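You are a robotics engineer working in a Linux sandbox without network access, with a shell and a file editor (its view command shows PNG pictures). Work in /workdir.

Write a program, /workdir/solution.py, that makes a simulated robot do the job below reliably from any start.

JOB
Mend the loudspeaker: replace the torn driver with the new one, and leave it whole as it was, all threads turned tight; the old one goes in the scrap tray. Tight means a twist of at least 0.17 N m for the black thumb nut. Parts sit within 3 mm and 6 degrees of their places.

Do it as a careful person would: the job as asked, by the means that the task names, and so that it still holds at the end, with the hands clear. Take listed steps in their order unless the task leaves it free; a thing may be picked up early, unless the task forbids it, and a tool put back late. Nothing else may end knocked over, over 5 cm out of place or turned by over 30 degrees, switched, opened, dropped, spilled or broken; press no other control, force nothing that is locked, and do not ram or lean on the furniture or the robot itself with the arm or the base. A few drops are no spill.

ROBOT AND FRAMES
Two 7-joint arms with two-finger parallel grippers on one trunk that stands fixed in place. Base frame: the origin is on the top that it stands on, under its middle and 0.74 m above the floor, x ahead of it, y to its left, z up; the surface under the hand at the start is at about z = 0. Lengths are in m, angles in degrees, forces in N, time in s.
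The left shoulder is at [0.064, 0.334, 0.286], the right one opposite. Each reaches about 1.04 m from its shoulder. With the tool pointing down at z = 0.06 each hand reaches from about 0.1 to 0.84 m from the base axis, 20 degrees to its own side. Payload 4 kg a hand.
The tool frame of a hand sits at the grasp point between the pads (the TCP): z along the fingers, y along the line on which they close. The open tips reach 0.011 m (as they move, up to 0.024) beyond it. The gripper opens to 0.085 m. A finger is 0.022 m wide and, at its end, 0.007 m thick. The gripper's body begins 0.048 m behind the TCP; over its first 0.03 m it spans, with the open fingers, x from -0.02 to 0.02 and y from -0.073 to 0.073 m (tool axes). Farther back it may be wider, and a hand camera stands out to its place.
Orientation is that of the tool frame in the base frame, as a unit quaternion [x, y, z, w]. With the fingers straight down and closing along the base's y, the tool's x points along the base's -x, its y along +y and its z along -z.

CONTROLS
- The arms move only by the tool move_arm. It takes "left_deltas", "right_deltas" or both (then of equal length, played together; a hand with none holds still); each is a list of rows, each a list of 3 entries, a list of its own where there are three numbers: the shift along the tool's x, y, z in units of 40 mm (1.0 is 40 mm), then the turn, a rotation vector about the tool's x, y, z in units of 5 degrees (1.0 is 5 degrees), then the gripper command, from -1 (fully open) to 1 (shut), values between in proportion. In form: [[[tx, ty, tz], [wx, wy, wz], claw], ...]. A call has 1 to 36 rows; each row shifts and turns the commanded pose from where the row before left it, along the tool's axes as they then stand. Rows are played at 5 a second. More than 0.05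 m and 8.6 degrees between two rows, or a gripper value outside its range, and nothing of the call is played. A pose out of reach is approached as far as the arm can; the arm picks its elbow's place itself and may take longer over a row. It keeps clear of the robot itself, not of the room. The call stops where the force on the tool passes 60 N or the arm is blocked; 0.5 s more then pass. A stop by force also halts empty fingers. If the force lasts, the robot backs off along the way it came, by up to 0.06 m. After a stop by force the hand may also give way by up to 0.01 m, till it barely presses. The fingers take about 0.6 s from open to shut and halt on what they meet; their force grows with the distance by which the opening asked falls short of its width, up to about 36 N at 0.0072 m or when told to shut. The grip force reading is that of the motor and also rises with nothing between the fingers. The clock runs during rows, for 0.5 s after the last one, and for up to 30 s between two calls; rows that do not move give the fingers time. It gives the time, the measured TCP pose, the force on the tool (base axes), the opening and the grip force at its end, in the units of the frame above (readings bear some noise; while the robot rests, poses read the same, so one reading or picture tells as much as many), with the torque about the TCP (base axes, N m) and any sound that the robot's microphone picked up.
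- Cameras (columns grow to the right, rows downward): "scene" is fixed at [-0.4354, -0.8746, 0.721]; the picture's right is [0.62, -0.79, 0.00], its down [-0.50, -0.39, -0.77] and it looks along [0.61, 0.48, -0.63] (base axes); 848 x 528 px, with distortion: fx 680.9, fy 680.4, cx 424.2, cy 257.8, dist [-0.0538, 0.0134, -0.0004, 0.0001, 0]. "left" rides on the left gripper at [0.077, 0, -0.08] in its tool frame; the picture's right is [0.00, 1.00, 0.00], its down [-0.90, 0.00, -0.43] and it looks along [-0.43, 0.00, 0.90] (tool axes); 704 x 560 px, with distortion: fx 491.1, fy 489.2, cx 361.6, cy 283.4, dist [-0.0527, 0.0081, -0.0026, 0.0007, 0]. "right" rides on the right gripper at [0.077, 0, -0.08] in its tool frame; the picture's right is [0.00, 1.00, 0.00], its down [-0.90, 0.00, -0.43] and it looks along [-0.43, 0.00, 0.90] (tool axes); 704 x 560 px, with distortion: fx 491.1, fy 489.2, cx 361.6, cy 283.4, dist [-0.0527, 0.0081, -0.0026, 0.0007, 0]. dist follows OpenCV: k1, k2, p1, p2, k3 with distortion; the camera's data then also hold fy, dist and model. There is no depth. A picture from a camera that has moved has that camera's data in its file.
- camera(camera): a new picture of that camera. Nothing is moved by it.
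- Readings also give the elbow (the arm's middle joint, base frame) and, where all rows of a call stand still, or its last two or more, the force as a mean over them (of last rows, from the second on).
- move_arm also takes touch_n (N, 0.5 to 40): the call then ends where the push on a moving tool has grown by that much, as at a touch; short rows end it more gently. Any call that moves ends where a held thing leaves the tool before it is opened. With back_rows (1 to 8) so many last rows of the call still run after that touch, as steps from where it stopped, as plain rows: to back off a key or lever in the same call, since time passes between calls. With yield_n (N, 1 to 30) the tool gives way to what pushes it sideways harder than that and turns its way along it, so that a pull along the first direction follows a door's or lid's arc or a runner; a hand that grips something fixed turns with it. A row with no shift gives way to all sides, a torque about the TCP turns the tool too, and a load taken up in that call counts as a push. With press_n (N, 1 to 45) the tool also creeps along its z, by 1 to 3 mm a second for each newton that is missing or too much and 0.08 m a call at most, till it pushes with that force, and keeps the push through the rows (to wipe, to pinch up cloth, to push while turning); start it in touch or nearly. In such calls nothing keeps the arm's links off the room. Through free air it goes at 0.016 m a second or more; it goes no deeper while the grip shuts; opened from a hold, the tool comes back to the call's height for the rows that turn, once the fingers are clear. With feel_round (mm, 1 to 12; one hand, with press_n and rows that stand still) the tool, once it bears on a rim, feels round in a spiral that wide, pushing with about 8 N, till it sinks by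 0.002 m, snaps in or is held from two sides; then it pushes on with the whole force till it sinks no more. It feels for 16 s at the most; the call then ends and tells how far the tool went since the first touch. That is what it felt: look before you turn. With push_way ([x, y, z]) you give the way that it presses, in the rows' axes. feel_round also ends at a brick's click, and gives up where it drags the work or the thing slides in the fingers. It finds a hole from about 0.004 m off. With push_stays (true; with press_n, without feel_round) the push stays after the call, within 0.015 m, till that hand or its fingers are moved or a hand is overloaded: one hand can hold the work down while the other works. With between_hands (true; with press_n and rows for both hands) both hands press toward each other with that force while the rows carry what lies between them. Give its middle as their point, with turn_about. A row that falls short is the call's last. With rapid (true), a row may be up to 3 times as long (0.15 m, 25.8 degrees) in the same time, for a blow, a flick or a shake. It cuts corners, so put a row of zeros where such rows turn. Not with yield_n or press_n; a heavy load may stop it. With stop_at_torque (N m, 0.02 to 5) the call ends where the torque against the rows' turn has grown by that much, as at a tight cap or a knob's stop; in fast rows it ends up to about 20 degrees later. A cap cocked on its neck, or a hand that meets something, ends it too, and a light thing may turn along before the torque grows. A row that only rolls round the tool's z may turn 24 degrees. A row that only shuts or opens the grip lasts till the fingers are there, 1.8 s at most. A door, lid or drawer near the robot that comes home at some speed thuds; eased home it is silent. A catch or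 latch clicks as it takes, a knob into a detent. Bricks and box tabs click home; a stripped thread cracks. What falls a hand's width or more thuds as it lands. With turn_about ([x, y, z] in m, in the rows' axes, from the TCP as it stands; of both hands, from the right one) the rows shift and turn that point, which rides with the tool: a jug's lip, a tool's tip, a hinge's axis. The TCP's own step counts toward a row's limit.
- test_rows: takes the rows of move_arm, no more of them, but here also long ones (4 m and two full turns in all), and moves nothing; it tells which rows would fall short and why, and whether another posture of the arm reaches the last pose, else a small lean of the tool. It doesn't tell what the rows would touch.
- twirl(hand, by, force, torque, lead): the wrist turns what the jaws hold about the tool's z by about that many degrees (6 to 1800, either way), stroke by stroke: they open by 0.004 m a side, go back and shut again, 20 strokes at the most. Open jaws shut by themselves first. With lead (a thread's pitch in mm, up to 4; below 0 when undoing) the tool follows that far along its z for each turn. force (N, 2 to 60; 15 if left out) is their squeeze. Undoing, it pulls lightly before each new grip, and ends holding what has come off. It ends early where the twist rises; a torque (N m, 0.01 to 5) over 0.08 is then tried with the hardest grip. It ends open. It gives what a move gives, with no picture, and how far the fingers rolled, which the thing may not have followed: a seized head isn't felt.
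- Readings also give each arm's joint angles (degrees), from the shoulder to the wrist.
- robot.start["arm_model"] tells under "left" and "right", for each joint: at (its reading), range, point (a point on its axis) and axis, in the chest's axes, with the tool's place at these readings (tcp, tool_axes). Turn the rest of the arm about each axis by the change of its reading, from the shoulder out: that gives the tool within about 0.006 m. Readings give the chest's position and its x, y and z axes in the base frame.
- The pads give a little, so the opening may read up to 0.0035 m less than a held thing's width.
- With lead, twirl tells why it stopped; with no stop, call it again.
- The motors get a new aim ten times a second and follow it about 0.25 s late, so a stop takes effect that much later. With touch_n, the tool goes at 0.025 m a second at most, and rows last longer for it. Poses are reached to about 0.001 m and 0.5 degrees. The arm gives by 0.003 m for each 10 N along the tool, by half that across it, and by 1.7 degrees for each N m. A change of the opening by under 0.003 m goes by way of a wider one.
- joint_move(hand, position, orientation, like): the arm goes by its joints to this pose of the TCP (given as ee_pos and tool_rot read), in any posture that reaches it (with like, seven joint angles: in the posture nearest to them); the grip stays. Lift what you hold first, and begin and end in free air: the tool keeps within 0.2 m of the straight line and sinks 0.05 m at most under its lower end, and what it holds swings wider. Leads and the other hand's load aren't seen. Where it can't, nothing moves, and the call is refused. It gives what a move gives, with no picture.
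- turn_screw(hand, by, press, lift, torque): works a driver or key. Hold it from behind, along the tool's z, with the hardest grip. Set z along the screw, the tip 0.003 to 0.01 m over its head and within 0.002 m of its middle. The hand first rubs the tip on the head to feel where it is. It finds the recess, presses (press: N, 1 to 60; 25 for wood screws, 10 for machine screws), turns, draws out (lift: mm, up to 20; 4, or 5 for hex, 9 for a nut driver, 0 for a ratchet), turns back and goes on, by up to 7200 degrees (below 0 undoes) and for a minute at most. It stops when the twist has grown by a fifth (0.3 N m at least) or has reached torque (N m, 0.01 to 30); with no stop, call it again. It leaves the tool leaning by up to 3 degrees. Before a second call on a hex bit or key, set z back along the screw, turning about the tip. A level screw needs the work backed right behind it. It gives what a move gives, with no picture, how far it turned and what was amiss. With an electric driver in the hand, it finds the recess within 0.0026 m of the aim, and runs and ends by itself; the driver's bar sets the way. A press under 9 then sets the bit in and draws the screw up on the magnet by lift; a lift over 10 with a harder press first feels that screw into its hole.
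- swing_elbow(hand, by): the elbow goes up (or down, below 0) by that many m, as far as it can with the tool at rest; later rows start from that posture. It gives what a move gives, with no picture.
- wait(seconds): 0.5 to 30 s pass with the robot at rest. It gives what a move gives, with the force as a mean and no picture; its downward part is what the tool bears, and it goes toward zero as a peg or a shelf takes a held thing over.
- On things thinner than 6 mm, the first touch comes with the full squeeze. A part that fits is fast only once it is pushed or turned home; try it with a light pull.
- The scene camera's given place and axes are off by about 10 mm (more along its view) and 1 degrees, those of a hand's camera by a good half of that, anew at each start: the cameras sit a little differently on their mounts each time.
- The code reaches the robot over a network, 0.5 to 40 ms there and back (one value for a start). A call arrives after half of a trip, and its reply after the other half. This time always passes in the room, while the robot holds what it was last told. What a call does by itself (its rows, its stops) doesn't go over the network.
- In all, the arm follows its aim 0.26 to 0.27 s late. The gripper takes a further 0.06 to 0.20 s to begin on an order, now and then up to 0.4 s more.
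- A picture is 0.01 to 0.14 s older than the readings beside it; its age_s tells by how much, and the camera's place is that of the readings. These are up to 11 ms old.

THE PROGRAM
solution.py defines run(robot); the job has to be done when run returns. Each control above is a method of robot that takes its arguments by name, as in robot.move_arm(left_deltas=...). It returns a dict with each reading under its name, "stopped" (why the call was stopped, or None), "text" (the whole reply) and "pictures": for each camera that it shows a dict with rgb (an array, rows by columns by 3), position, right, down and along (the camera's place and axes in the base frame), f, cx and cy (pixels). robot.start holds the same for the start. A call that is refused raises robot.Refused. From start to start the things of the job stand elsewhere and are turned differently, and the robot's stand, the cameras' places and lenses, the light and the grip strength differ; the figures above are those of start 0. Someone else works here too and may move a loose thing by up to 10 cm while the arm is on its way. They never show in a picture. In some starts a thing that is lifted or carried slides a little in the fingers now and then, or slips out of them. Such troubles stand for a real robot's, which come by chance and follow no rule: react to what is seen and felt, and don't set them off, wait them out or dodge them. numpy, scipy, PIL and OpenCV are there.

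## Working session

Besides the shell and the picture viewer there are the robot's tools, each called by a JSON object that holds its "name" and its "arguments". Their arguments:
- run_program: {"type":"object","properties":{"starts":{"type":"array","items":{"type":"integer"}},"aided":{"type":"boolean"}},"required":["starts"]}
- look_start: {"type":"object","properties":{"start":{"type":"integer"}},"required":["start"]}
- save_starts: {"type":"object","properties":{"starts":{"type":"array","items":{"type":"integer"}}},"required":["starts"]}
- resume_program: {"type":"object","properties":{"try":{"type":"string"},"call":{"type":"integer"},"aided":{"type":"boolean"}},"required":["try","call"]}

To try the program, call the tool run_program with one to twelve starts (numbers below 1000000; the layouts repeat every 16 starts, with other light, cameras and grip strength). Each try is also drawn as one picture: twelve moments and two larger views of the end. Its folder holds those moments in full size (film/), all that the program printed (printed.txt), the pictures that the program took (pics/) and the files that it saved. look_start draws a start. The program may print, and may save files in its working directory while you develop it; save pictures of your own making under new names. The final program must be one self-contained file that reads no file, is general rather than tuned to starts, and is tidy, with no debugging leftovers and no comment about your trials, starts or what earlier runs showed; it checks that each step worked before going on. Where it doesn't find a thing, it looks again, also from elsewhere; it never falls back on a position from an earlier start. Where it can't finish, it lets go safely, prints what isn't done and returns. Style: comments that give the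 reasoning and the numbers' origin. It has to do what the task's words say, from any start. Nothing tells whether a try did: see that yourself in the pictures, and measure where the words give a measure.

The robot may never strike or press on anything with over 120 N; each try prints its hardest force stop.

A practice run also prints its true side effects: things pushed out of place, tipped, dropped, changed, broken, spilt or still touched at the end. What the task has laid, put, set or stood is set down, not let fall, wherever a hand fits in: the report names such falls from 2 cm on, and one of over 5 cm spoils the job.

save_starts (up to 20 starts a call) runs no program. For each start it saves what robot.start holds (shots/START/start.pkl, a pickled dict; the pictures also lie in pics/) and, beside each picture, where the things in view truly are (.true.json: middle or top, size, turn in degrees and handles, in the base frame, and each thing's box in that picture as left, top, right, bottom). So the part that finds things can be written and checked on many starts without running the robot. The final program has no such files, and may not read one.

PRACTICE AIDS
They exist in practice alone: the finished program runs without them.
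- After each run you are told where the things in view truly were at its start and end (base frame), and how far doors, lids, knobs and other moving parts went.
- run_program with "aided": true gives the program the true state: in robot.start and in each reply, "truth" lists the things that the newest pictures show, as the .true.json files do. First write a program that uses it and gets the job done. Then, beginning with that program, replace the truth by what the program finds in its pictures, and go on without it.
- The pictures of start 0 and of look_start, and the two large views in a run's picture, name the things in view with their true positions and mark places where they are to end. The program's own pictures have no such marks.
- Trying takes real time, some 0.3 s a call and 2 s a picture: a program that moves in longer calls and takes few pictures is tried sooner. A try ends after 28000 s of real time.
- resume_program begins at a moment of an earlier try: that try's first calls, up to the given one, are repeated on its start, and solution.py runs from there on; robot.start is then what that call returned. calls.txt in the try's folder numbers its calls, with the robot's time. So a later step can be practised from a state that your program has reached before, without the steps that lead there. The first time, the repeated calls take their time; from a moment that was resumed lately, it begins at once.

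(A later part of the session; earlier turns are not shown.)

View /workdir/pics/a.png

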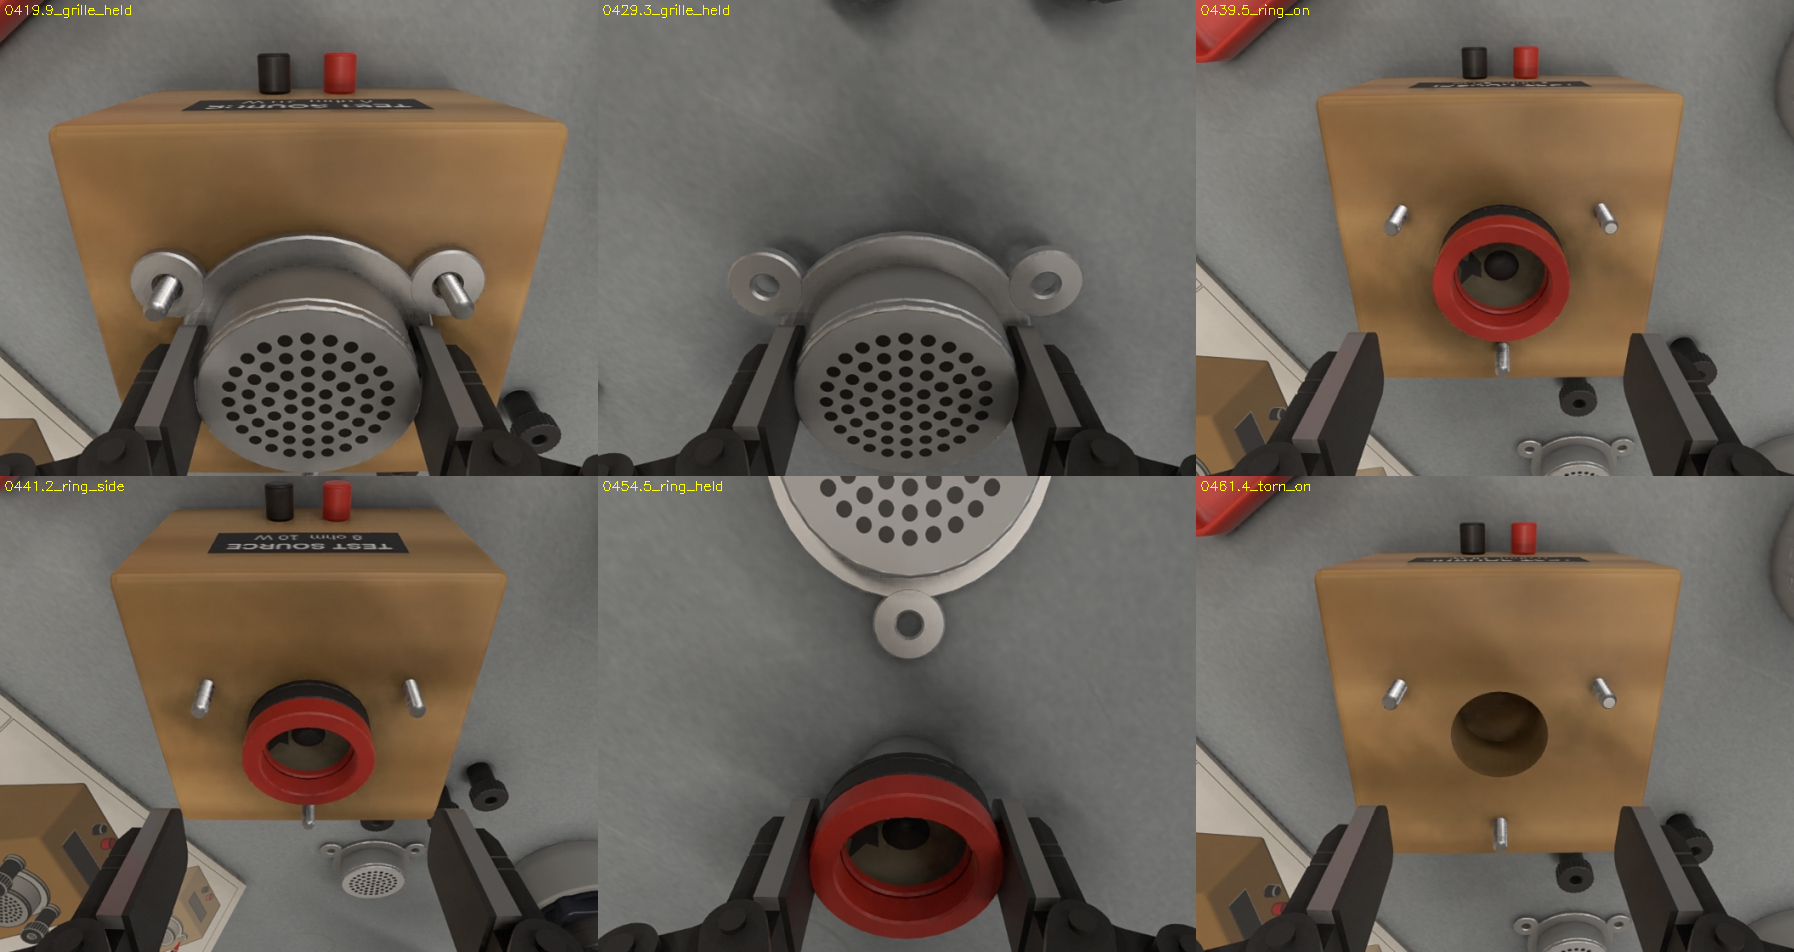

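```bash
cd /workdir; python3 - <<'EOF'
import glob,pickle,cv2,numpy as np
rows=[]
for s in (14,30,62):
    fs=sorted(glob.glob(f'runs/008_start{s}/cam_*nut*.pkl'))
    r=[]
    for f in [fs[5],fs[6],fs[7],fs[8],fs[9]]:
        i=pickle.load(open(f,'rb'))['pic']['rgb'][220:480,250:480,::-1]
        i=cv2.resize(i,None,fx=1.5,fy=1.5,interpolation=cv2.INTER_CUBIC); i=(255*(i/255.)**0.6).astype('u1'); cv2.putText(i,f.split('/')[-1][4:-4],(4,14),0,0.45,(0,255,255),1); r.append(i)
    rows.append(np.hstack(r))
cv2.imwrite('pics/a.png',np.vstack(rows))
EOF
cat > dev/c1.py <<'EOF'
import glob,pickle,cv2,numpy as np
from scipy.spatial.transform import Rotation as Rot
from scipy.optimize import least_squares
from scipy.spatial import cKDTree
np.set_printoptions(precision=3, suppress=True, linewidth=200)
class Pic:
    def __init__(s,d,fix=np.zeros(6)):
        s.d=d; s.rgb=d['rgb']; R=Rot.from_matrix(np.c_[d['right'],d['down'],d['along']]).as_matrix()
        s.t=d['position']+R@fix[:3]; s.R=R@Rot.from_rotvec(fix[3:]).as_matrix()
        s.K=np.array([[d['f'],0,d['cx']],[0,d['fy'],d['cy']],[0,0,1]]); s.k=np.array(d['dist'])
    def px(s,P):
        c=(P-s.t)@s.R; x=c[...,0]/c[...,2];y=c[...,1]/c[...,2];r=x*x+y*y;k1,k2,p1,p2,k3=s.k
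        g=1+r*(k1+r*(k2+r*k3))
        return np.stack([s.K[0,0]*(x*g+2*p1*x*y+p2*(r+2*x*x))+s.K[0,2],s.K[1,1]*(y*g+p1*(r+2*y*y)+2*p2*x*y)+s.K[1,2]],-1)
    def at(s,uv,z):
        n=cv2.undistortPoints(np.array(uv,float).reshape(-1,1,2),s.K,s.k)[:,0]; d=np.c_[n,np.ones(len(n))]@s.R.T
        return s.t+d*((z-s.t[2])/d[:,2:])
def dots(p):
    g=cv2.GaussianBlur(p.rgb.mean(2).astype('f4'),(0,0),0.7); bg=cv2.morphologyEx(g,cv2.MORPH_CLOSE,cv2.getStructuringElement(2,(23,23)))
    d=1-g/(bg+2); n,l,st,c=cv2.connectedComponentsWithStats((d>0.35).astype('u1'))
    return np.array([c[i] for i in range(1,n) if 12<st[i,4]<350 and st[i,4]>0.62*st[i,2]*st[i,3]])
def pattern(rad,yaw): return np.array([[0,0]]+[[rad[k-1]*np.cos(a),rad[k-1]*np.sin(a)] for k in range(1,5) for a in np.arange(6*k)*2*np.pi/(6*k)+yaw])
if __name__=='__main__':
  for st in (14,30,46,62):
    D=[pickle.load(open(f,'rb'))['pic'] for f in sorted(glob.glob(f'runs/008_start{st}/cam_*cal.pkl'))]
    obs=[]
    for d in D:
        p=Pic(d); uv=dots(p); P=p.at(uv,0.109)[:,:2]; T=cKDTree(P); best=(0,)
        for c in P:
            if np.linalg.norm(c-[0.251,-0.26])>0.015: continue
            for sp in (0.005,0.0052,0.0054,0.0056):
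                dd,ii=T.query(pattern(sp*np.arange(1,5),np.pi/2)+c); sc=np.exp(-(dd/0.001)**2).sum()
                if sc>best[0]: best=(sc,dd,ii)
        ok=best[1]<0.0015; obs.append((ok,uv[best[2]][ok]))
    def res(x,free=True):
        pat=np.c_[pattern(x[9:13],x[8])+x[6:8],np.full(61,0.109+x[13])]
        out=[]
        for d,(ok,uv) in zip(D,obs):
            d=dict(d,cx=d['cx']+x[14],cy=d['cy']+x[15]); out.append((Pic(d,x[:6]).px(pat[ok])-uv).ravel())
        return np.r_[np.concatenate(out),x[13]*1e6,x[14:16]*100]
    r=least_squares(res,np.r_[np.zeros(6),0.251,-0.26,np.pi/2,0.0052*np.arange(1,5),0,0,0],x_scale='jac',loss='soft_l1',f_scale=0.5); x=r.x
    k=np.cumsum([0]+[2*o[0].sum() for o in obs])
    print(st,[int(o[0].sum()) for o in obs],'t',x[:3]*1000,'r',np.degrees(x[3:6]),'c',x[6:8]*1000,'yaw %.2f'%np.degrees(x[8]),'rad',x[9:13]*1000,'rms %.2f'%r.fun.std())
    print('   mean res',np.array([r.fun[a:b].reshape(-1,2).mean(0) for a,b in zip(k,k[1:])]).ravel())
EOF
python3 dev/c1.py
```

```text
14 [61, 61, 61, 61, 61] t [-1.446 -3.186 -0.498] r [ 0.707  0.509 -1.028] c [ 251.501 -260.402] yaw 91.07 rad [ 5.116 10.19  15.28  20.372] rms 0.21
   mean res [ 0.01  -0.204 -0.013  0.228 -0.008 -0.229 -0.036  0.401  0.048 -0.138]
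30 [61, 61, 61, 61, 61] t [-0.313 -2.157 -4.137] r [-0.693  0.378 -0.271] c [ 251.474 -260.317] yaw 90.68 rad [ 5.044 10.058 15.081 20.114] rms 0.15
   mean res [-0.12  -0.031 -0.039 -0.079 -0.054  0.224  0.237  0.052 -0.005 -0.158]
46 [61, 61, 61, 60, 61] t [-4.376  1.871  1.802] r [-0.355 -0.159  0.593] c [ 251.587 -260.096] yaw 89.49 rad [ 5.1   10.176 15.262 20.359] rms 0.25
   mean res [ 0.18  -0.171  0.008 -0.194 -0.233 -0.032 -0.319  0.33   0.376  0.104]
62 [61, 61, 61, 61, 61] t [ -1.174   3.171 -11.335] r [0.213 0.736 2.045] c [ 251.582 -260.502] yaw 88.73 rad [ 5.071 10.128 15.191 20.257] rms 0.28
   mean res [ 0.146 -0.21  -0.221 -0.087 -0.035  0.031 -0.245  0.509  0.396 -0.125]
```

View /workdir/pics/a.png

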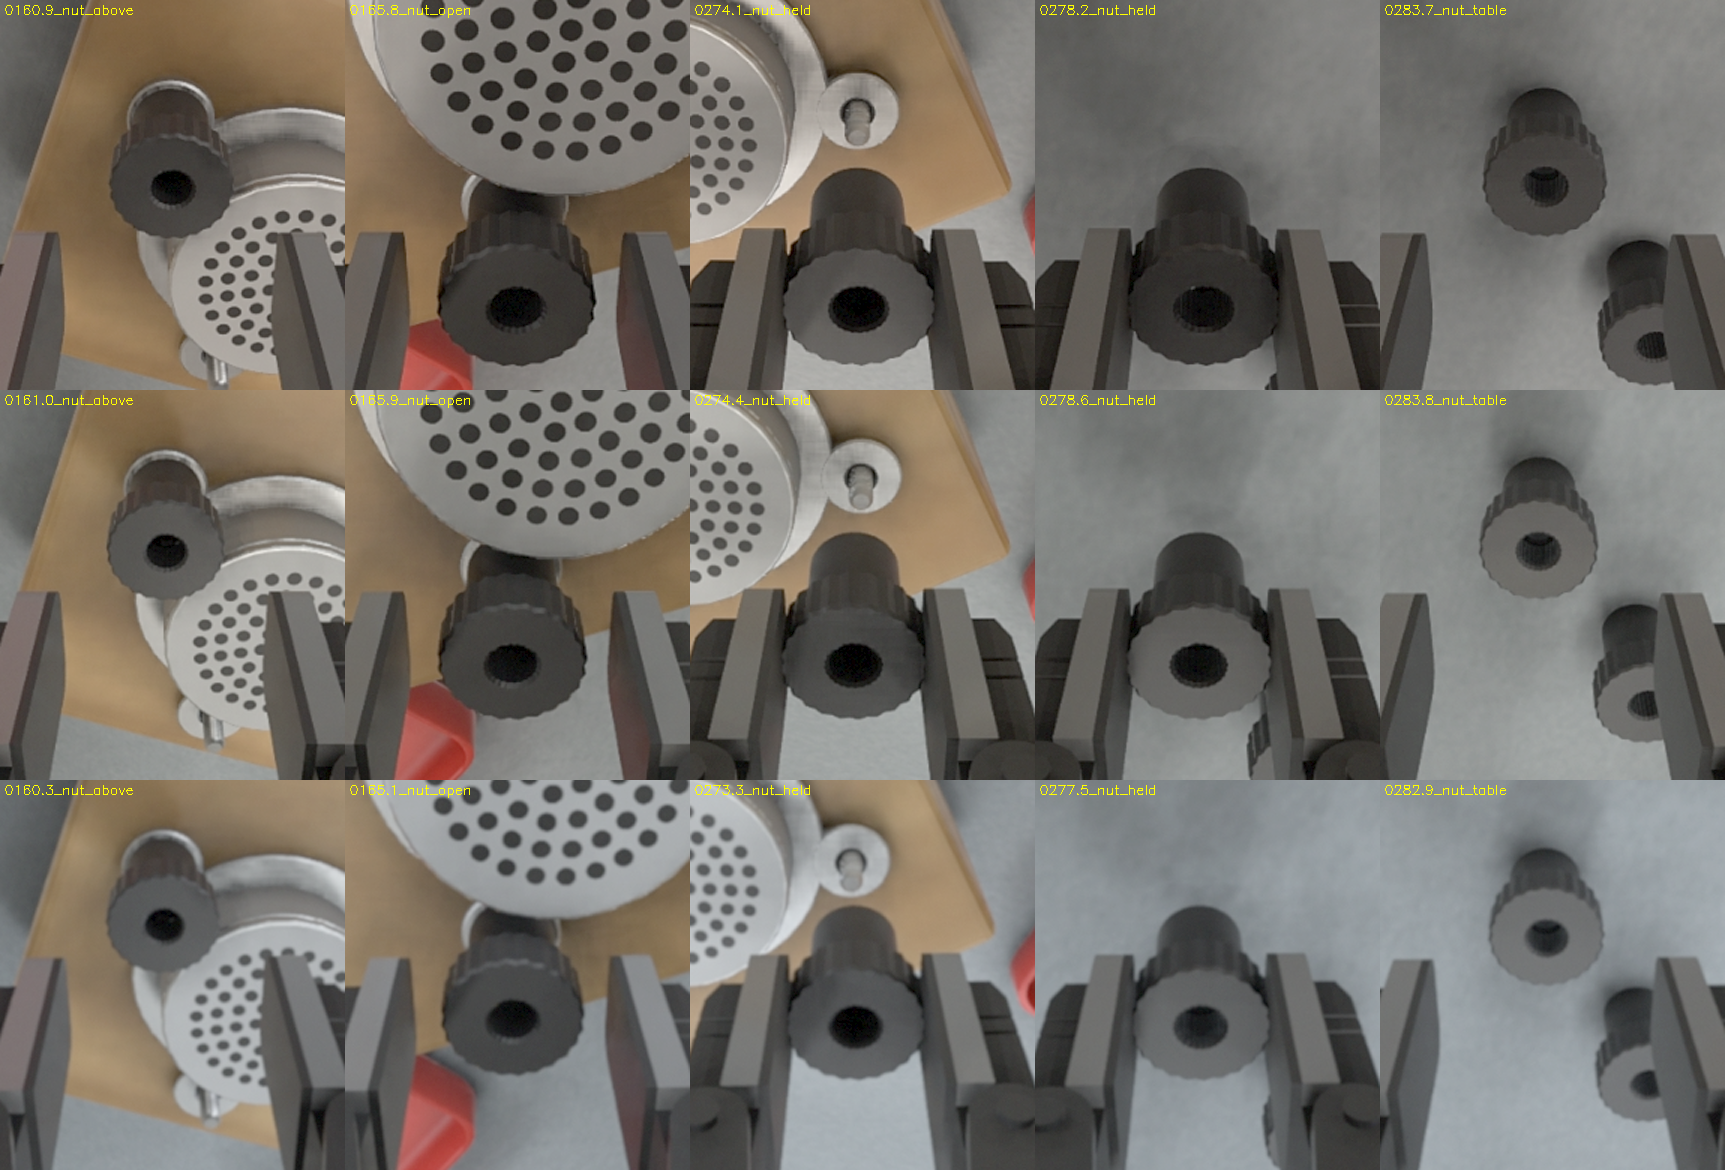

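```bash
cd /workdir; ls; ls dev; ls runs; cat dev/base.py
```

```text
dev
log.txt
pics
runs
shots
solution.py
start0
base.py
c1.py
e1.py
e2.py
e3.py
e4.py
e5.py
e6.py
kin0.py
mont.py
pk.py
002_start14
003_start14
004_start14
005_start14
006_start13
006_start14
006_start29
006_start30
006_start45
006_start46
007_start14
007_start30
007_start46
008_start14
008_start30
008_start46
008_start62
009_start14
import numpy as np, cv2, time
from scipy.spatial.transform import Rotation as Rot
np.set_printoptions(precision=4, suppress=True, linewidth=200)
LOG=open('log.txt','w')
def log(*a): print(*a,file=LOG,flush=True)
def wrap(a): return (a+180)%360-180
def down(yaw,tilt=0):
    a=np.radians(yaw); x=np.array([np.cos(a),np.sin(a),0]); z=np.array([0,0,-1.]); return np.c_[x,np.cross(z,x),z]@Rot.from_euler('y',tilt,degrees=True).as_matrix()
def cl(w): return float(np.clip(1-2*w/0.085,-1,1))
def tip(w): return 0.0235-0.0569+np.sqrt(0.0571**2-(w/2-0.0049)**2)
class Arm:
    def __init__(s, robot, side):
        s.r=robot; s.side=side; s.take(robot.start); s.sg=1 if side=='right' else -1; s.claw=1.0 if robot.start[side+'_finger_force']>5 else cl(s.w)
        s.sh=np.array([0.06,-0.33*s.sg,0.2858]); s.P=s.p.copy(); s.A=s.R.copy()
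    def posture(s,p,R):
        W=np.array(p)-0.3095*R[:,2]-s.sh; az=np.arctan2(W[1],W[0]); r=np.hypot(W[0],W[1]); d=np.linalg.norm(W)
        q4=np.arccos(np.clip((d*d-0.4208**2-0.3143**2)/(2*0.4208*0.3143),-1,1))
        q2=np.arctan2(r,W[2])-np.arctan2(0.3143*np.sin(q4),0.4208+0.3143*np.cos(q4))
        M=Rot.from_euler('ZY',[az,q2+q4]).inv()*Rot.from_matrix(R@np.diag([-1,-1,1]))
        a,b,c=M.as_euler('ZYZ',degrees=True)
        return np.array([np.degrees(az)*s.sg,np.degrees(q2),0,np.degrees(q4),-s.sg*a,b,-s.sg*c])
    def take(s,rep):
        s.last=rep
        s.p=np.array(rep[s.side+'_ee_pos']); s.R=Rot.from_quat(rep[s.side+'_tool_rot']).as_matrix()
        s.f=np.array(rep[s.side+'_ft_force']); s.t=np.array(rep[s.side+'_wrist_torque']); s.w=rep[s.side+'_gripper_width']
        s.q=np.array(rep[s.side+'_joint angles'])
        return rep
    def yaw(s): return np.degrees(np.arctan2(s.R[1,0],s.R[0,0]))
    def show(s,tag=''):
        ex=' | '.join(l for l in s.last['text'].split('\n') if not l.startswith(('left_','right_','chest','time_s')) and 'joints allow' not in l)
        log(tag,'t%.0f'%s.last['time_s'],np.round(s.p*1000,1),'yaw %.1f'%s.yaw(),'f',s.f,'tz',s.t[2],'w',s.w,s.last[s.side+'_finger_force'],'q3',round(s.q[2]),ex[:90])
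    def play(s,rows,**k):
        for i in range(0,len(rows),36):
            P0=s.P.copy()
            for sh,tu,_ in rows[i:i+36]:
                s.P=s.P+s.A@np.array(sh)*0.04; s.A=s.A@Rot.from_rotvec(np.array(tu)*5,degrees=True).as_matrix()
            rep=s.take(s.r.move_arm(**{s.side+'_deltas':rows[i:i+36]},**k))
            if rep['stopped'] or 'press_n' in k:
                d=s.P-P0
                if np.linalg.norm(d)>1e-4 and 'feel_round' not in k: d/=np.linalg.norm(d); s.P=P0+d*((s.p-P0)@d)
                else: s.P=s.p.copy()
                if 'stop_at_torque' in k: s.A=down(s.yaw())
                break
            if np.linalg.norm(s.P-s.p)>0.006 or Rot.from_matrix(s.A.T@s.R).magnitude()>0.03:
                log('RESYNC',s.P-s.p,rep['text'][-200:]); s.P=s.p.copy(); s.A=s.R.copy()
        return rep
    def go(s,p,R=None,step=0.04,ang=8,**k):
        R=s.A if R is None else R
        p=np.array(p,float); rv=Rot.from_matrix(s.A.T@R).as_rotvec()
        n=int(max(1,np.ceil(np.linalg.norm(p-s.P)/step),np.ceil(np.degrees(np.linalg.norm(rv))/ang)))
        rows=[];Rc=s.A
        for i in range(n):
            rows.append([list(Rc.T@(p-s.P)/n/0.04),list(np.degrees(rv)/n/5),s.claw])
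            Rc=Rc@Rot.from_rotvec(rv/n).as_matrix()
        return s.play(rows,**k)
    def z(s,z,**k): return s.go([s.P[0],s.P[1],z],**k)
    def roll(s,deg,dz=0,step=8.5,**k):
        n=int(np.ceil(abs(deg)/step)); return s.play([[[0,0,-dz/n/0.04],[0,0,deg/n/5],s.claw]]*n,**k)
    def jump(s,p,R):
        q=s.posture(p,R); s.P=np.array(p,float); s.A=R
        return s.take(s.r.joint_move(hand=s.side,position=[float(v) for v in p],orientation=list(Rot.from_matrix(R).as_quat()),like=list(q)))
    def grip(s,width):
        s.claw=cl(width); return s.still()
    def still(s,n=1,**k): return s.play([[[0,0,0],[0,0,0],s.claw]]*n,**k)
    def cam(s,tag=None):
        r=s.r.camera(camera=s.side)
        if tag:
            import pickle; pickle.dump(dict(pic=r['pictures'][s.side],p=s.p,R=s.R,w=s.w,truth=r.get('truth')),open(f"cam_{s.last['time_s']:06.1f}_{tag}.pkl",'wb'))
        return r
CAM=np.array([0.077,0,-0.08]); ALONG=np.array([-0.43,0,0.903])
def look_pose(target,dist,R):
    return np.array(target)-R@(CAM+ALONG*dist)
def truth(rep,name):
    return [t for t in rep.get('truth',[]) if name in t['name'] and 'centre' in t]
def tr(rep,*names):
    log('   truth',[(t['name'][-6:],t['centre'],t['yaw'],t['tilt']) for t in rep.get('truth',[]) if 'centre' in t and any(n in t['name'] for n in names)])
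```

```bash
cd /workdir; cat dev/e5.py; echo -------; cat dev/e6.py; echo ------; cat dev/c1.py; echo -----; cat dev/kin0.py; echo ----; cat dev/mont.py dev/pk.py
```

```text
def near(rep,name,xy):
    t=truth(rep,name); return min(t,key=lambda k:np.linalg.norm(np.array(k['centre'][:2])-xy))
def run(robot):
    a=Arm(robot,'left'); b=Arm(robot,'right')
    C=np.array([0.251,-0.260]); N=[C+0.044*np.array([np.cos(t),np.sin(t)]) for t in np.radians([90,-30,210])]
    S=[(0.15,-0.12),(0.2,-0.12),(0.25,-0.12)]; SG=(0.19,-0.02); SR=(0.19,0.08)
    b.jump([0.26,-0.66,0.3],down(-60))
    a.jump([0.3,-0.15,0.33],down(-80))
    for yaw,d in ((-150,0.25),(-150,0.16),(-80,0.16),(-10,0.2),(60,0.16)):
        R=down(yaw); a.go(look_pose([*C,0.109],d,R),R); a.still(); a.cam('cal')
    for n,sp in zip(N,S):
        a.grip(0.036); a.go([*n,0.17],down(-70)); n=np.array(near(a.cam('nut_above'),'nut',n)['centre'][:2]); a.go([*n,0.16])
        log(robot.test_rows(left_deltas=[[[0,0,0],[0,0,2],a.claw]]*20)['text'][:300])
        a.roll(130,step=11); a.z(0.134,step=0.01); a.cam('nut_open')
        turned=0; Z=[0,0,0]
        for i in range(14):
            a.claw=1; a.play([[Z,Z,1]]+[[Z,[0,0,-11/5],1]]*24); turned+=264
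            if turned>2300:
                z=a.P[2]; a.z(z+0.02,step=0.0015,touch_n=3); a.show('pull %d'%turned)
                if not a.last['stopped']: break
                a.z(z)
            a.claw=cl(0.032); a.play([[Z,Z,a.claw],[[0,0,-0.000733/0.04],Z,a.claw]]+[[Z,[0,0,11/5],a.claw]]*24)
        a.still(3); a.show('free'); a.z(0.175,step=0.005); tr(a.cam('nut_held'),'nut')
        a.go([*sp,0.175],down(-30)); a.z(0.06); a.cam('nut_held'); a.z(0.035,step=0.0015,touch_n=3); a.show('set'); a.grip(0.04); a.z(0.08,step=0.01); a.cam('nut_table'); a.z(0.18)
    R=down(-90)
    a.grip(0.07); a.go([*C,0.17],R); r=a.cam('grille_on'); tr(r,'grille','cabinet'); g=truth(r,'grille')[0]; t=np.radians(g['yaw']); C=np.array(g['centre'][:2])+0.0092*np.array([np.sin(t),-np.cos(t)]); R=down(-90+g['yaw']); a.go([*C,0.15],R)
    a.z(0.092+tip(0.056),step=0.005,touch_n=4); a.show('grille'); a.grip(0); a.show('shut'); a.cam('grille_held')
    a.z(0.165,step=0.002,touch_n=4); a.show('lift'); tr(a.cam('grille_held'),'grille')
    a.go([*SG,0.165]); a.z(0.045); a.cam('grille_held'); a.z(0.015,step=0.0015,touch_n=3); a.show('set'); a.grip(0.07); a.z(0.08,step=0.01); tr(a.cam('grille_table'),'grille'); a.z(0.18)
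    a.go([*C,0.16],R); r=a.cam('ring_on'); T=[t for t in r['truth'] if not any(k in t['name'] for k in('nut','new','tray','leaflet','cabinet','grille'))]; log(T)
    R2=down(-90,-35); a.go(look_pose([*C,0.1],0.17,R2),R2); a.cam('ring_side')
    a.go([*C,0.16],R)
    ring=max(T,key=lambda t:t['foot_top_z'][1]); z0,z1=ring['foot_top_z']
    a.grip(0.062); a.z(z0+0.0015+tip(0.05),step=0.005,touch_n=4); a.cam('ring_open'); a.grip(0); a.show('shut'); a.cam('ring_held')
    a.z(0.165,step=0.005); a.show('lift'); tr(a.cam('ring_held'),ring['name'])
    a.go([*SR,0.165]); a.z(0.04); a.cam('ring_held'); a.z(0.015,step=0.0015,touch_n=3); a.show('set'); a.grip(0.065); a.z(0.08,step=0.01); tr(a.cam('ring_table'),ring['name']); a.z(0.18)
    a.go([*C,0.16],R); r=a.cam('torn_on'); log([t for t in r['truth'] if 'torn' in t['name']])
    a.go(look_pose([*C,0.1],0.17,R2),R2); a.cam('torn_side')
    a.go([*C,0.16],R); a.go([0.33,-0.1,0.33]); 
    R=down(30,-10); b.go([0.33,-0.4,0.25],down(0)); b.go([*C,0.17],R); b.grip(0.062); b.show('b'); b.cam('torn_on')
    b.go(np.array([*C,0.0885])-R[:,2]*tip(0.05),step=0.005,touch_n=4); b.show('b'); b.grip(0); b.show('shut'); b.cam('torn_held')
    b.z(0.175,step=0.002,touch_n=4); b.show('lift'); tr(b.cam('torn_held'),'torn')
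    b.go([0.39,-0.419,0.175],down(-15,-10)); b.z(0.07); b.cam('torn_held'); b.z(0.03,step=0.0015,touch_n=3); b.show('set'); b.grip(0.065); b.z(0.1,step=0.01); tr(b.cam('torn_tray'),'torn'); b.z(0.18)
    b.go([*C,0.17],R); b.cam('empty')
    b.go([0.308,-0.566,0.17],down(-43,-10)); b.z(0.1); b.cam('new_table')
-------
def near(rep,name,xy):
    t=truth(rep,name); return min(t,key=lambda k:np.linalg.norm(np.array(k['centre'][:2])-xy))
def run(robot):
    a=Arm(robot,'left'); b=Arm(robot,'right')
    C=np.array([0.251,-0.260]); N=[C+0.044*np.array([np.cos(t),np.sin(t)]) for t in np.radians([90,-30,210])]
    S=[(0.15,-0.12),(0.2,-0.12),(0.25,-0.12)]; SG=(0.19,-0.02); SR=(0.19,0.08)
    R=down(-90)
    a.grip(0.07); a.go([*C,0.17],R); r=a.cam('grille_on'); tr(r,'grille','cabinet'); g=truth(r,'grille')[0]; t=np.radians(g['yaw']); C=np.array(g['centre'][:2])+0.0092*np.array([np.sin(t),-np.cos(t)]); R=down(-90+g['yaw']); a.go([*C,0.15],R)
    a.z(0.092+tip(0.056),step=0.005,touch_n=4); a.show('grille'); a.grip(0); a.show('shut'); a.cam('grille_held')
    a.z(0.165,step=0.002,touch_n=4); a.show('lift'); tr(a.cam('grille_held'),'grille')
    a.go([*SG,0.165]); a.z(0.045); a.cam('grille_held'); a.z(0.015,step=0.0015,touch_n=3); a.show('set'); a.grip(0.07); a.z(0.08,step=0.01); tr(a.cam('grille_table'),'grille'); a.z(0.18)
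    a.go([*C,0.16],R); r=a.cam('ring_on'); T=[t for t in r['truth'] if not any(k in t['name'] for k in('nut','new','tray','leaflet','cabinet','grille'))]; log(T)
    R2=down(-90,-35); a.go(look_pose([*C,0.1],0.17,R2),R2); a.cam('ring_side')
    a.go([*C,0.16],R)
    a.cam('x')
    ring=max(T,key=lambda t:t['foot_top_z'][1]); z0,z1=ring['foot_top_z']
    a.grip(0.062); a.z(z0+0.0015+tip(0.05),step=0.005,touch_n=4); a.cam('ring_open'); a.grip(0); a.show('shut'); a.cam('ring_held')
    a.z(0.165,step=0.005); a.show('lift'); tr(a.cam('ring_held'),ring['name'])
    a.go([*SR,0.165]); a.z(0.04); a.cam('ring_held'); a.z(0.015,step=0.0015,touch_n=3); a.show('set'); a.grip(0.065); a.z(0.08,step=0.01); tr(a.cam('ring_table'),ring['name']); a.z(0.18)
    a.go([*C,0.16],R); r=a.cam('torn_on'); log([t for t in r['truth'] if 'torn' in t['name']])
    a.go(look_pose([*C,0.1],0.17,R2),R2); a.cam('torn_side')
    a.go([*C,0.16],R); a.go([0.33,-0.1,0.33]); 
    R=down(30,-10); b.go([0.33,-0.4,0.25],down(0)); b.go([*C,0.17],R); b.grip(0.062); b.show('b'); b.cam('torn_on')
    b.go(np.array([*C,0.0885])-R[:,2]*tip(0.05),step=0.005,touch_n=4); b.show('b'); b.grip(0); b.show('shut'); b.cam('torn_held')
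    b.z(0.175,step=0.002,touch_n=4); b.show('lift'); tr(b.cam('torn_held'),'torn')
    b.go([0.39,-0.419,0.175],down(-15,-10)); b.z(0.07); b.cam('torn_held'); b.z(0.03,step=0.0015,touch_n=3); b.show('set'); b.grip(0.065); b.z(0.1,step=0.01); tr(b.cam('torn_tray'),'torn'); b.z(0.18)
    b.go([*C,0.17],R); b.cam('empty')
    b.go([0.308,-0.566,0.17],down(-43,-10)); b.z(0.1); b.cam('new_table')
------
import glob,pickle,cv2,numpy as np
from scipy.spatial.transform import Rotation as Rot
from scipy.optimize import least_squares
from scipy.spatial import cKDTree
np.set_printoptions(precision=3, suppress=True, linewidth=200)
class Pic:
    def __init__(s,d,fix=np.zeros(6)):
        s.d=d; s.rgb=d['rgb']; R=Rot.from_matrix(np.c_[d['right'],d['down'],d['along']]).as_matrix()
        s.t=d['position']+R@fix[:3]; s.R=R@Rot.from_rotvec(fix[3:]).as_matrix()
        s.K=np.array([[d['f'],0,d['cx']],[0,d['fy'],d['cy']],[0,0,1]]); s.k=np.array(d['dist'])
    def px(s,P):
        c=(P-s.t)@s.R; x=c[...,0]/c[...,2];y=c[...,1]/c[...,2];r=x*x+y*y;k1,k2,p1,p2,k3=s.k
        g=1+r*(k1+r*(k2+r*k3))
        return np.stack([s.K[0,0]*(x*g+2*p1*x*y+p2*(r+2*x*x))+s.K[0,2],s.K[1,1]*(y*g+p1*(r+2*y*y)+2*p2*x*y)+s.K[1,2]],-1)
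    def at(s,uv,z):
        n=cv2.undistortPoints(np.array(uv,float).reshape(-1,1,2),s.K,s.k)[:,0]; d=np.c_[n,np.ones(len(n))]@s.R.T
        return s.t+d*((z-s.t[2])/d[:,2:])
def dots(p):
    g=cv2.GaussianBlur(p.rgb.mean(2).astype('f4'),(0,0),0.7); bg=cv2.morphologyEx(g,cv2.MORPH_CLOSE,cv2.getStructuringElement(2,(23,23)))
    d=1-g/(bg+2); n,l,st,c=cv2.connectedComponentsWithStats((d>0.35).astype('u1'))
    return np.array([c[i] for i in range(1,n) if 12<st[i,4]<350 and st[i,4]>0.62*st[i,2]*st[i,3]])
def pattern(rad,yaw): return np.array([[0,0]]+[[rad[k-1]*np.cos(a),rad[k-1]*np.sin(a)] for k in range(1,5) for a in np.arange(6*k)*2*np.pi/(6*k)+yaw])
if __name__=='__main__':
  for st in (14,30,46,62):
    D=[pickle.load(open(f,'rb'))['pic'] for f in sorted(glob.glob(f'runs/008_start{st}/cam_*cal.pkl'))]
    obs=[]
    for d in D:
        p=Pic(d); uv=dots(p); P=p.at(uv,0.109)[:,:2]; T=cKDTree(P); best=(0,)
        for c in P:
            if np.linalg.norm(c-[0.251,-0.26])>0.015: continue
            for sp in (0.005,0.0052,0.0054,0.0056):
                dd,ii=T.query(pattern(sp*np.arange(1,5),np.pi/2)+c); sc=np.exp(-(dd/0.001)**2).sum()
                if sc>best[0]: best=(sc,dd,ii)
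        ok=best[1]<0.0015; obs.append((ok,uv[best[2]][ok]))
    def res(x,free=True):
        pat=np.c_[pattern(x[9:13],x[8])+x[6:8],np.full(61,0.109+x[13])]
        out=[]
        for d,(ok,uv) in zip(D,obs):
            d=dict(d,cx=d['cx']+x[14],cy=d['cy']+x[15]); out.append((Pic(d,x[:6]).px(pat[ok])-uv).ravel())
        return np.r_[np.concatenate(out),x[13]*1e6,x[14:16]*100]
    r=least_squares(res,np.r_[np.zeros(6),0.251,-0.26,np.pi/2,0.0052*np.arange(1,5),0,0,0],x_scale='jac',loss='soft_l1',f_scale=0.5); x=r.x
    k=np.cumsum([0]+[2*o[0].sum() for o in obs])
    print(st,[int(o[0].sum()) for o in obs],'t',x[:3]*1000,'r',np.degrees(x[3:6]),'c',x[6:8]*1000,'yaw %.2f'%np.degrees(x[8]),'rad',x[9:13]*1000,'rms %.2f'%r.fun.std())
    print('   mean res',np.array([r.fun[a:b].reshape(-1,2).mean(0) for a,b in zip(k,k[1:])]).ravel())
-----
import pickle,json,re,numpy as np
from scipy.spatial.transform import Rotation as Rot
np.set_printoptions(precision=4, suppress=True, linewidth=160)
def fk(m,q):
    R=np.eye(3);t=np.zeros(3);pts=[];axs=[]
    for a,p,d in zip(np.array(m['axis']),np.array(m['point']),np.radians(np.array(q)-m['at'])):
        pts.append(R@p+t+[0,0,0.2858]);axs.append(R@a)
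        r=Rot.from_rotvec(a/np.linalg.norm(a)*d).as_matrix()
        t=t+R@(p-r@p);R=R@r
    return R@np.array(m['tcp'])+t+[0,0,0.2858],R@np.array(m['tool_axes']).T,np.array(pts),np.array(axs)
if __name__=='__main__':
  s=pickle.load(open('shots/14/start.pkl','rb'))
  m=s['arm_model']['right']
  for l in open('runs/002_start14/printed.txt'):
    g=re.search(r' p \[(.*?)\] x \[(.*?)\] z \[(.*?)\].* q \[(.*?)\]',l)
    if g:
        p,x,z,q=[np.array(v.split(),float) for v in g.groups()]
        P,R,_,_=fk(m,q); print((P-p)*1000,R[:,0]-x,R[:,2]-z)
  for side in ('left','right'):
    m=s['arm_model'][side]
    P,R,pts,ax=fk(m,np.zeros(7)); print(P,R,pts,ax,sep='\n')
    for q4 in (2,140,145):
        P,R,pts,ax=fk(m,[0,0,0,q4,0,0,0]); print(q4,np.linalg.norm(pts[5]-pts[1]))
  for i in range(16):
    t=json.load(open(f'shots/{i}/pics/000_scene.true.json'))['things']
    n=[np.array(x['centre'][:2]) for x in t if x['name']=='black thumb nut']
    o=[('nut',k) for k in n]+[('C',np.mean(n,0))]+[(x['name'][-6:],np.array(x['centre'][:2])) for x in t if x['name'] in('new driver','scrap tray') and 'centre' in x]
    print(i,' '.join(f"{a}: L{np.linalg.norm(p-[.06,.33]):.3f} R{np.linalg.norm(p-[.06,-.33]):.3f} |" for a,p in o))
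----
import sys,cv2,numpy as np
# mont.py out cols scale files...
out,cols,sc=sys.argv[1],int(sys.argv[2]),float(sys.argv[3])
ims=[]
for f in sys.argv[4:]:
    crop=None
    if ':' in f: f,c=f.split(':'); crop=list(map(int,c.split(',')))
    i=cv2.imread(f)
    if crop: i=i[crop[1]:crop[3],crop[0]:crop[2]]
    i=cv2.resize(i,None,fx=sc,fy=sc,interpolation=cv2.INTER_CUBIC if sc>1 else cv2.INTER_AREA)
    cv2.putText(i,f.split('/')[-1][:-4],(4,14),0,0.45,(0,255,255),1); ims.append(i)
h=max(i.shape[0] for i in ims);w=max(i.shape[1] for i in ims)
rows=(len(ims)+cols-1)//cols
M=np.zeros((rows*h,cols*w,3),np.uint8)
for k,i in enumerate(ims): M[k//cols*h:k//cols*h+i.shape[0],k%cols*w:k%cols*w+i.shape[1]]=i
cv2.imwrite(out,M)
import sys,pickle,cv2,numpy as np
out,cols,sc=sys.argv[1],int(sys.argv[2]),float(sys.argv[3])
ims=[]
for f in sys.argv[4:]:
    i=pickle.load(open(f,'rb'))['pic']['rgb'][:,:,::-1]
    i=cv2.resize(i,None,fx=sc,fy=sc,interpolation=cv2.INTER_AREA); i=(255*(i/255.)**0.8).astype('u1')
    cv2.putText(i,f.split('/')[-1][4:-4],(4,14),0,0.45,(0,255,255),1); ims.append(i)
while len(ims)%cols: ims.append(ims[0]*0)
cv2.imwrite(out,np.vstack([np.hstack(ims[k:k+cols]) for k in range(0,len(ims),cols)]))
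```

```bash
cd /workdir; ls runs/008_start14 runs/009_start14 runs/008_start30; python dev/mont.py /tmp/m.png 4 0.5 $(for i in $(seq 0 15); do echo shots/$i/pics/000_scene.png; done); python dev/pk.py /tmp/p.png 4 0.55 runs/009_start14/cam_*.pkl
```

```text
runs/008_start14:
calls.txt
cam_0017.6_cal.pkl
cam_0019.6_cal.pkl
cam_0022.7_cal.pkl
cam_0025.9_cal.pkl
cam_0029.0_cal.pkl
cam_0034.2_nut_above.pkl
cam_0039.1_nut_open.pkl
cam_0147.1_nut_held.pkl
cam_0151.2_nut_held.pkl
cam_0156.5_nut_table.pkl
cam_0160.9_nut_above.pkl
cam_0165.8_nut_open.pkl
cam_0274.1_nut_held.pkl
cam_0278.2_nut_held.pkl
cam_0283.7_nut_table.pkl
cam_0288.1_nut_above.pkl
cam_0292.2_nut_open.pkl
cam_0400.0_nut_held.pkl
cam_0404.1_nut_held.pkl
cam_0409.5_nut_table.pkl
cam_0414.1_grille_on.pkl
cam_0418.6_grille_held.pkl
cam_0421.0_grille_held.pkl
cam_0424.4_grille_held.pkl
cam_0431.5_grille_table.pkl
cam_0434.6_ring_on.pkl
cam_0436.4_ring_side.pkl
film
film.png
log.txt
pics
printed.txt
solution.py

runs/008_start30:
calls.txt
cam_0017.8_cal.pkl
cam_0019.8_cal.pkl
cam_0022.9_cal.pkl
cam_0026.0_cal.pkl
cam_0029.1_cal.pkl
cam_0034.2_nut_above.pkl
cam_0039.1_nut_open.pkl
cam_0147.1_nut_held.pkl
cam_0151.3_nut_held.pkl
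cam_0156.8_nut_table.pkl
cam_0161.0_nut_above.pkl
cam_0165.9_nut_open.pkl
cam_0274.4_nut_held.pkl
cam_0278.6_nut_held.pkl
cam_0283.8_nut_table.pkl
cam_0288.3_nut_above.pkl
cam_0292.4_nut_open.pkl
cam_0398.7_nut_held.pkl
cam_0403.0_nut_held.pkl
cam_0408.5_nut_table.pkl
cam_0413.0_grille_on.pkl
cam_0417.4_grille_held.pkl
cam_0422.8_grille_held.pkl
cam_0425.9_grille_held.pkl
cam_0432.6_grille_table.pkl
cam_0435.9_ring_on.pkl
cam_0437.8_ring_side.pkl
film
film.png
log.txt
pics
printed.txt
solution.py

runs/009_start14:
calls.txt
cam_0415.4_grille_on.pkl
cam_0419.9_grille_held.pkl
cam_0426.1_grille_held.pkl
cam_0429.3_grille_held.pkl
cam_0436.4_grille_table.pkl
cam_0439.5_ring_on.pkl
cam_0441.2_ring_side.pkl
cam_0442.9_x.pkl
cam_0446.5_ring_open.pkl
cam_0448.0_ring_held.pkl
cam_0450.8_ring_held.pkl
cam_0454.5_ring_held.pkl
cam_0457.9_ring_table.pkl
cam_0461.4_torn_on.pkl
cam_0463.0_torn_side.pkl
cam_0473.1_torn_on.pkl
cam_0478.1_torn_held.pkl
cam_0486.1_torn_held.pkl
cam_0489.3_torn_held.pkl
cam_0498.9_torn_tray.pkl
cam_0501.8_empty.pkl
cam_0505.4_new_table.pkl
film
film.png
log.txt
pics
printed.txt
solution.py
```

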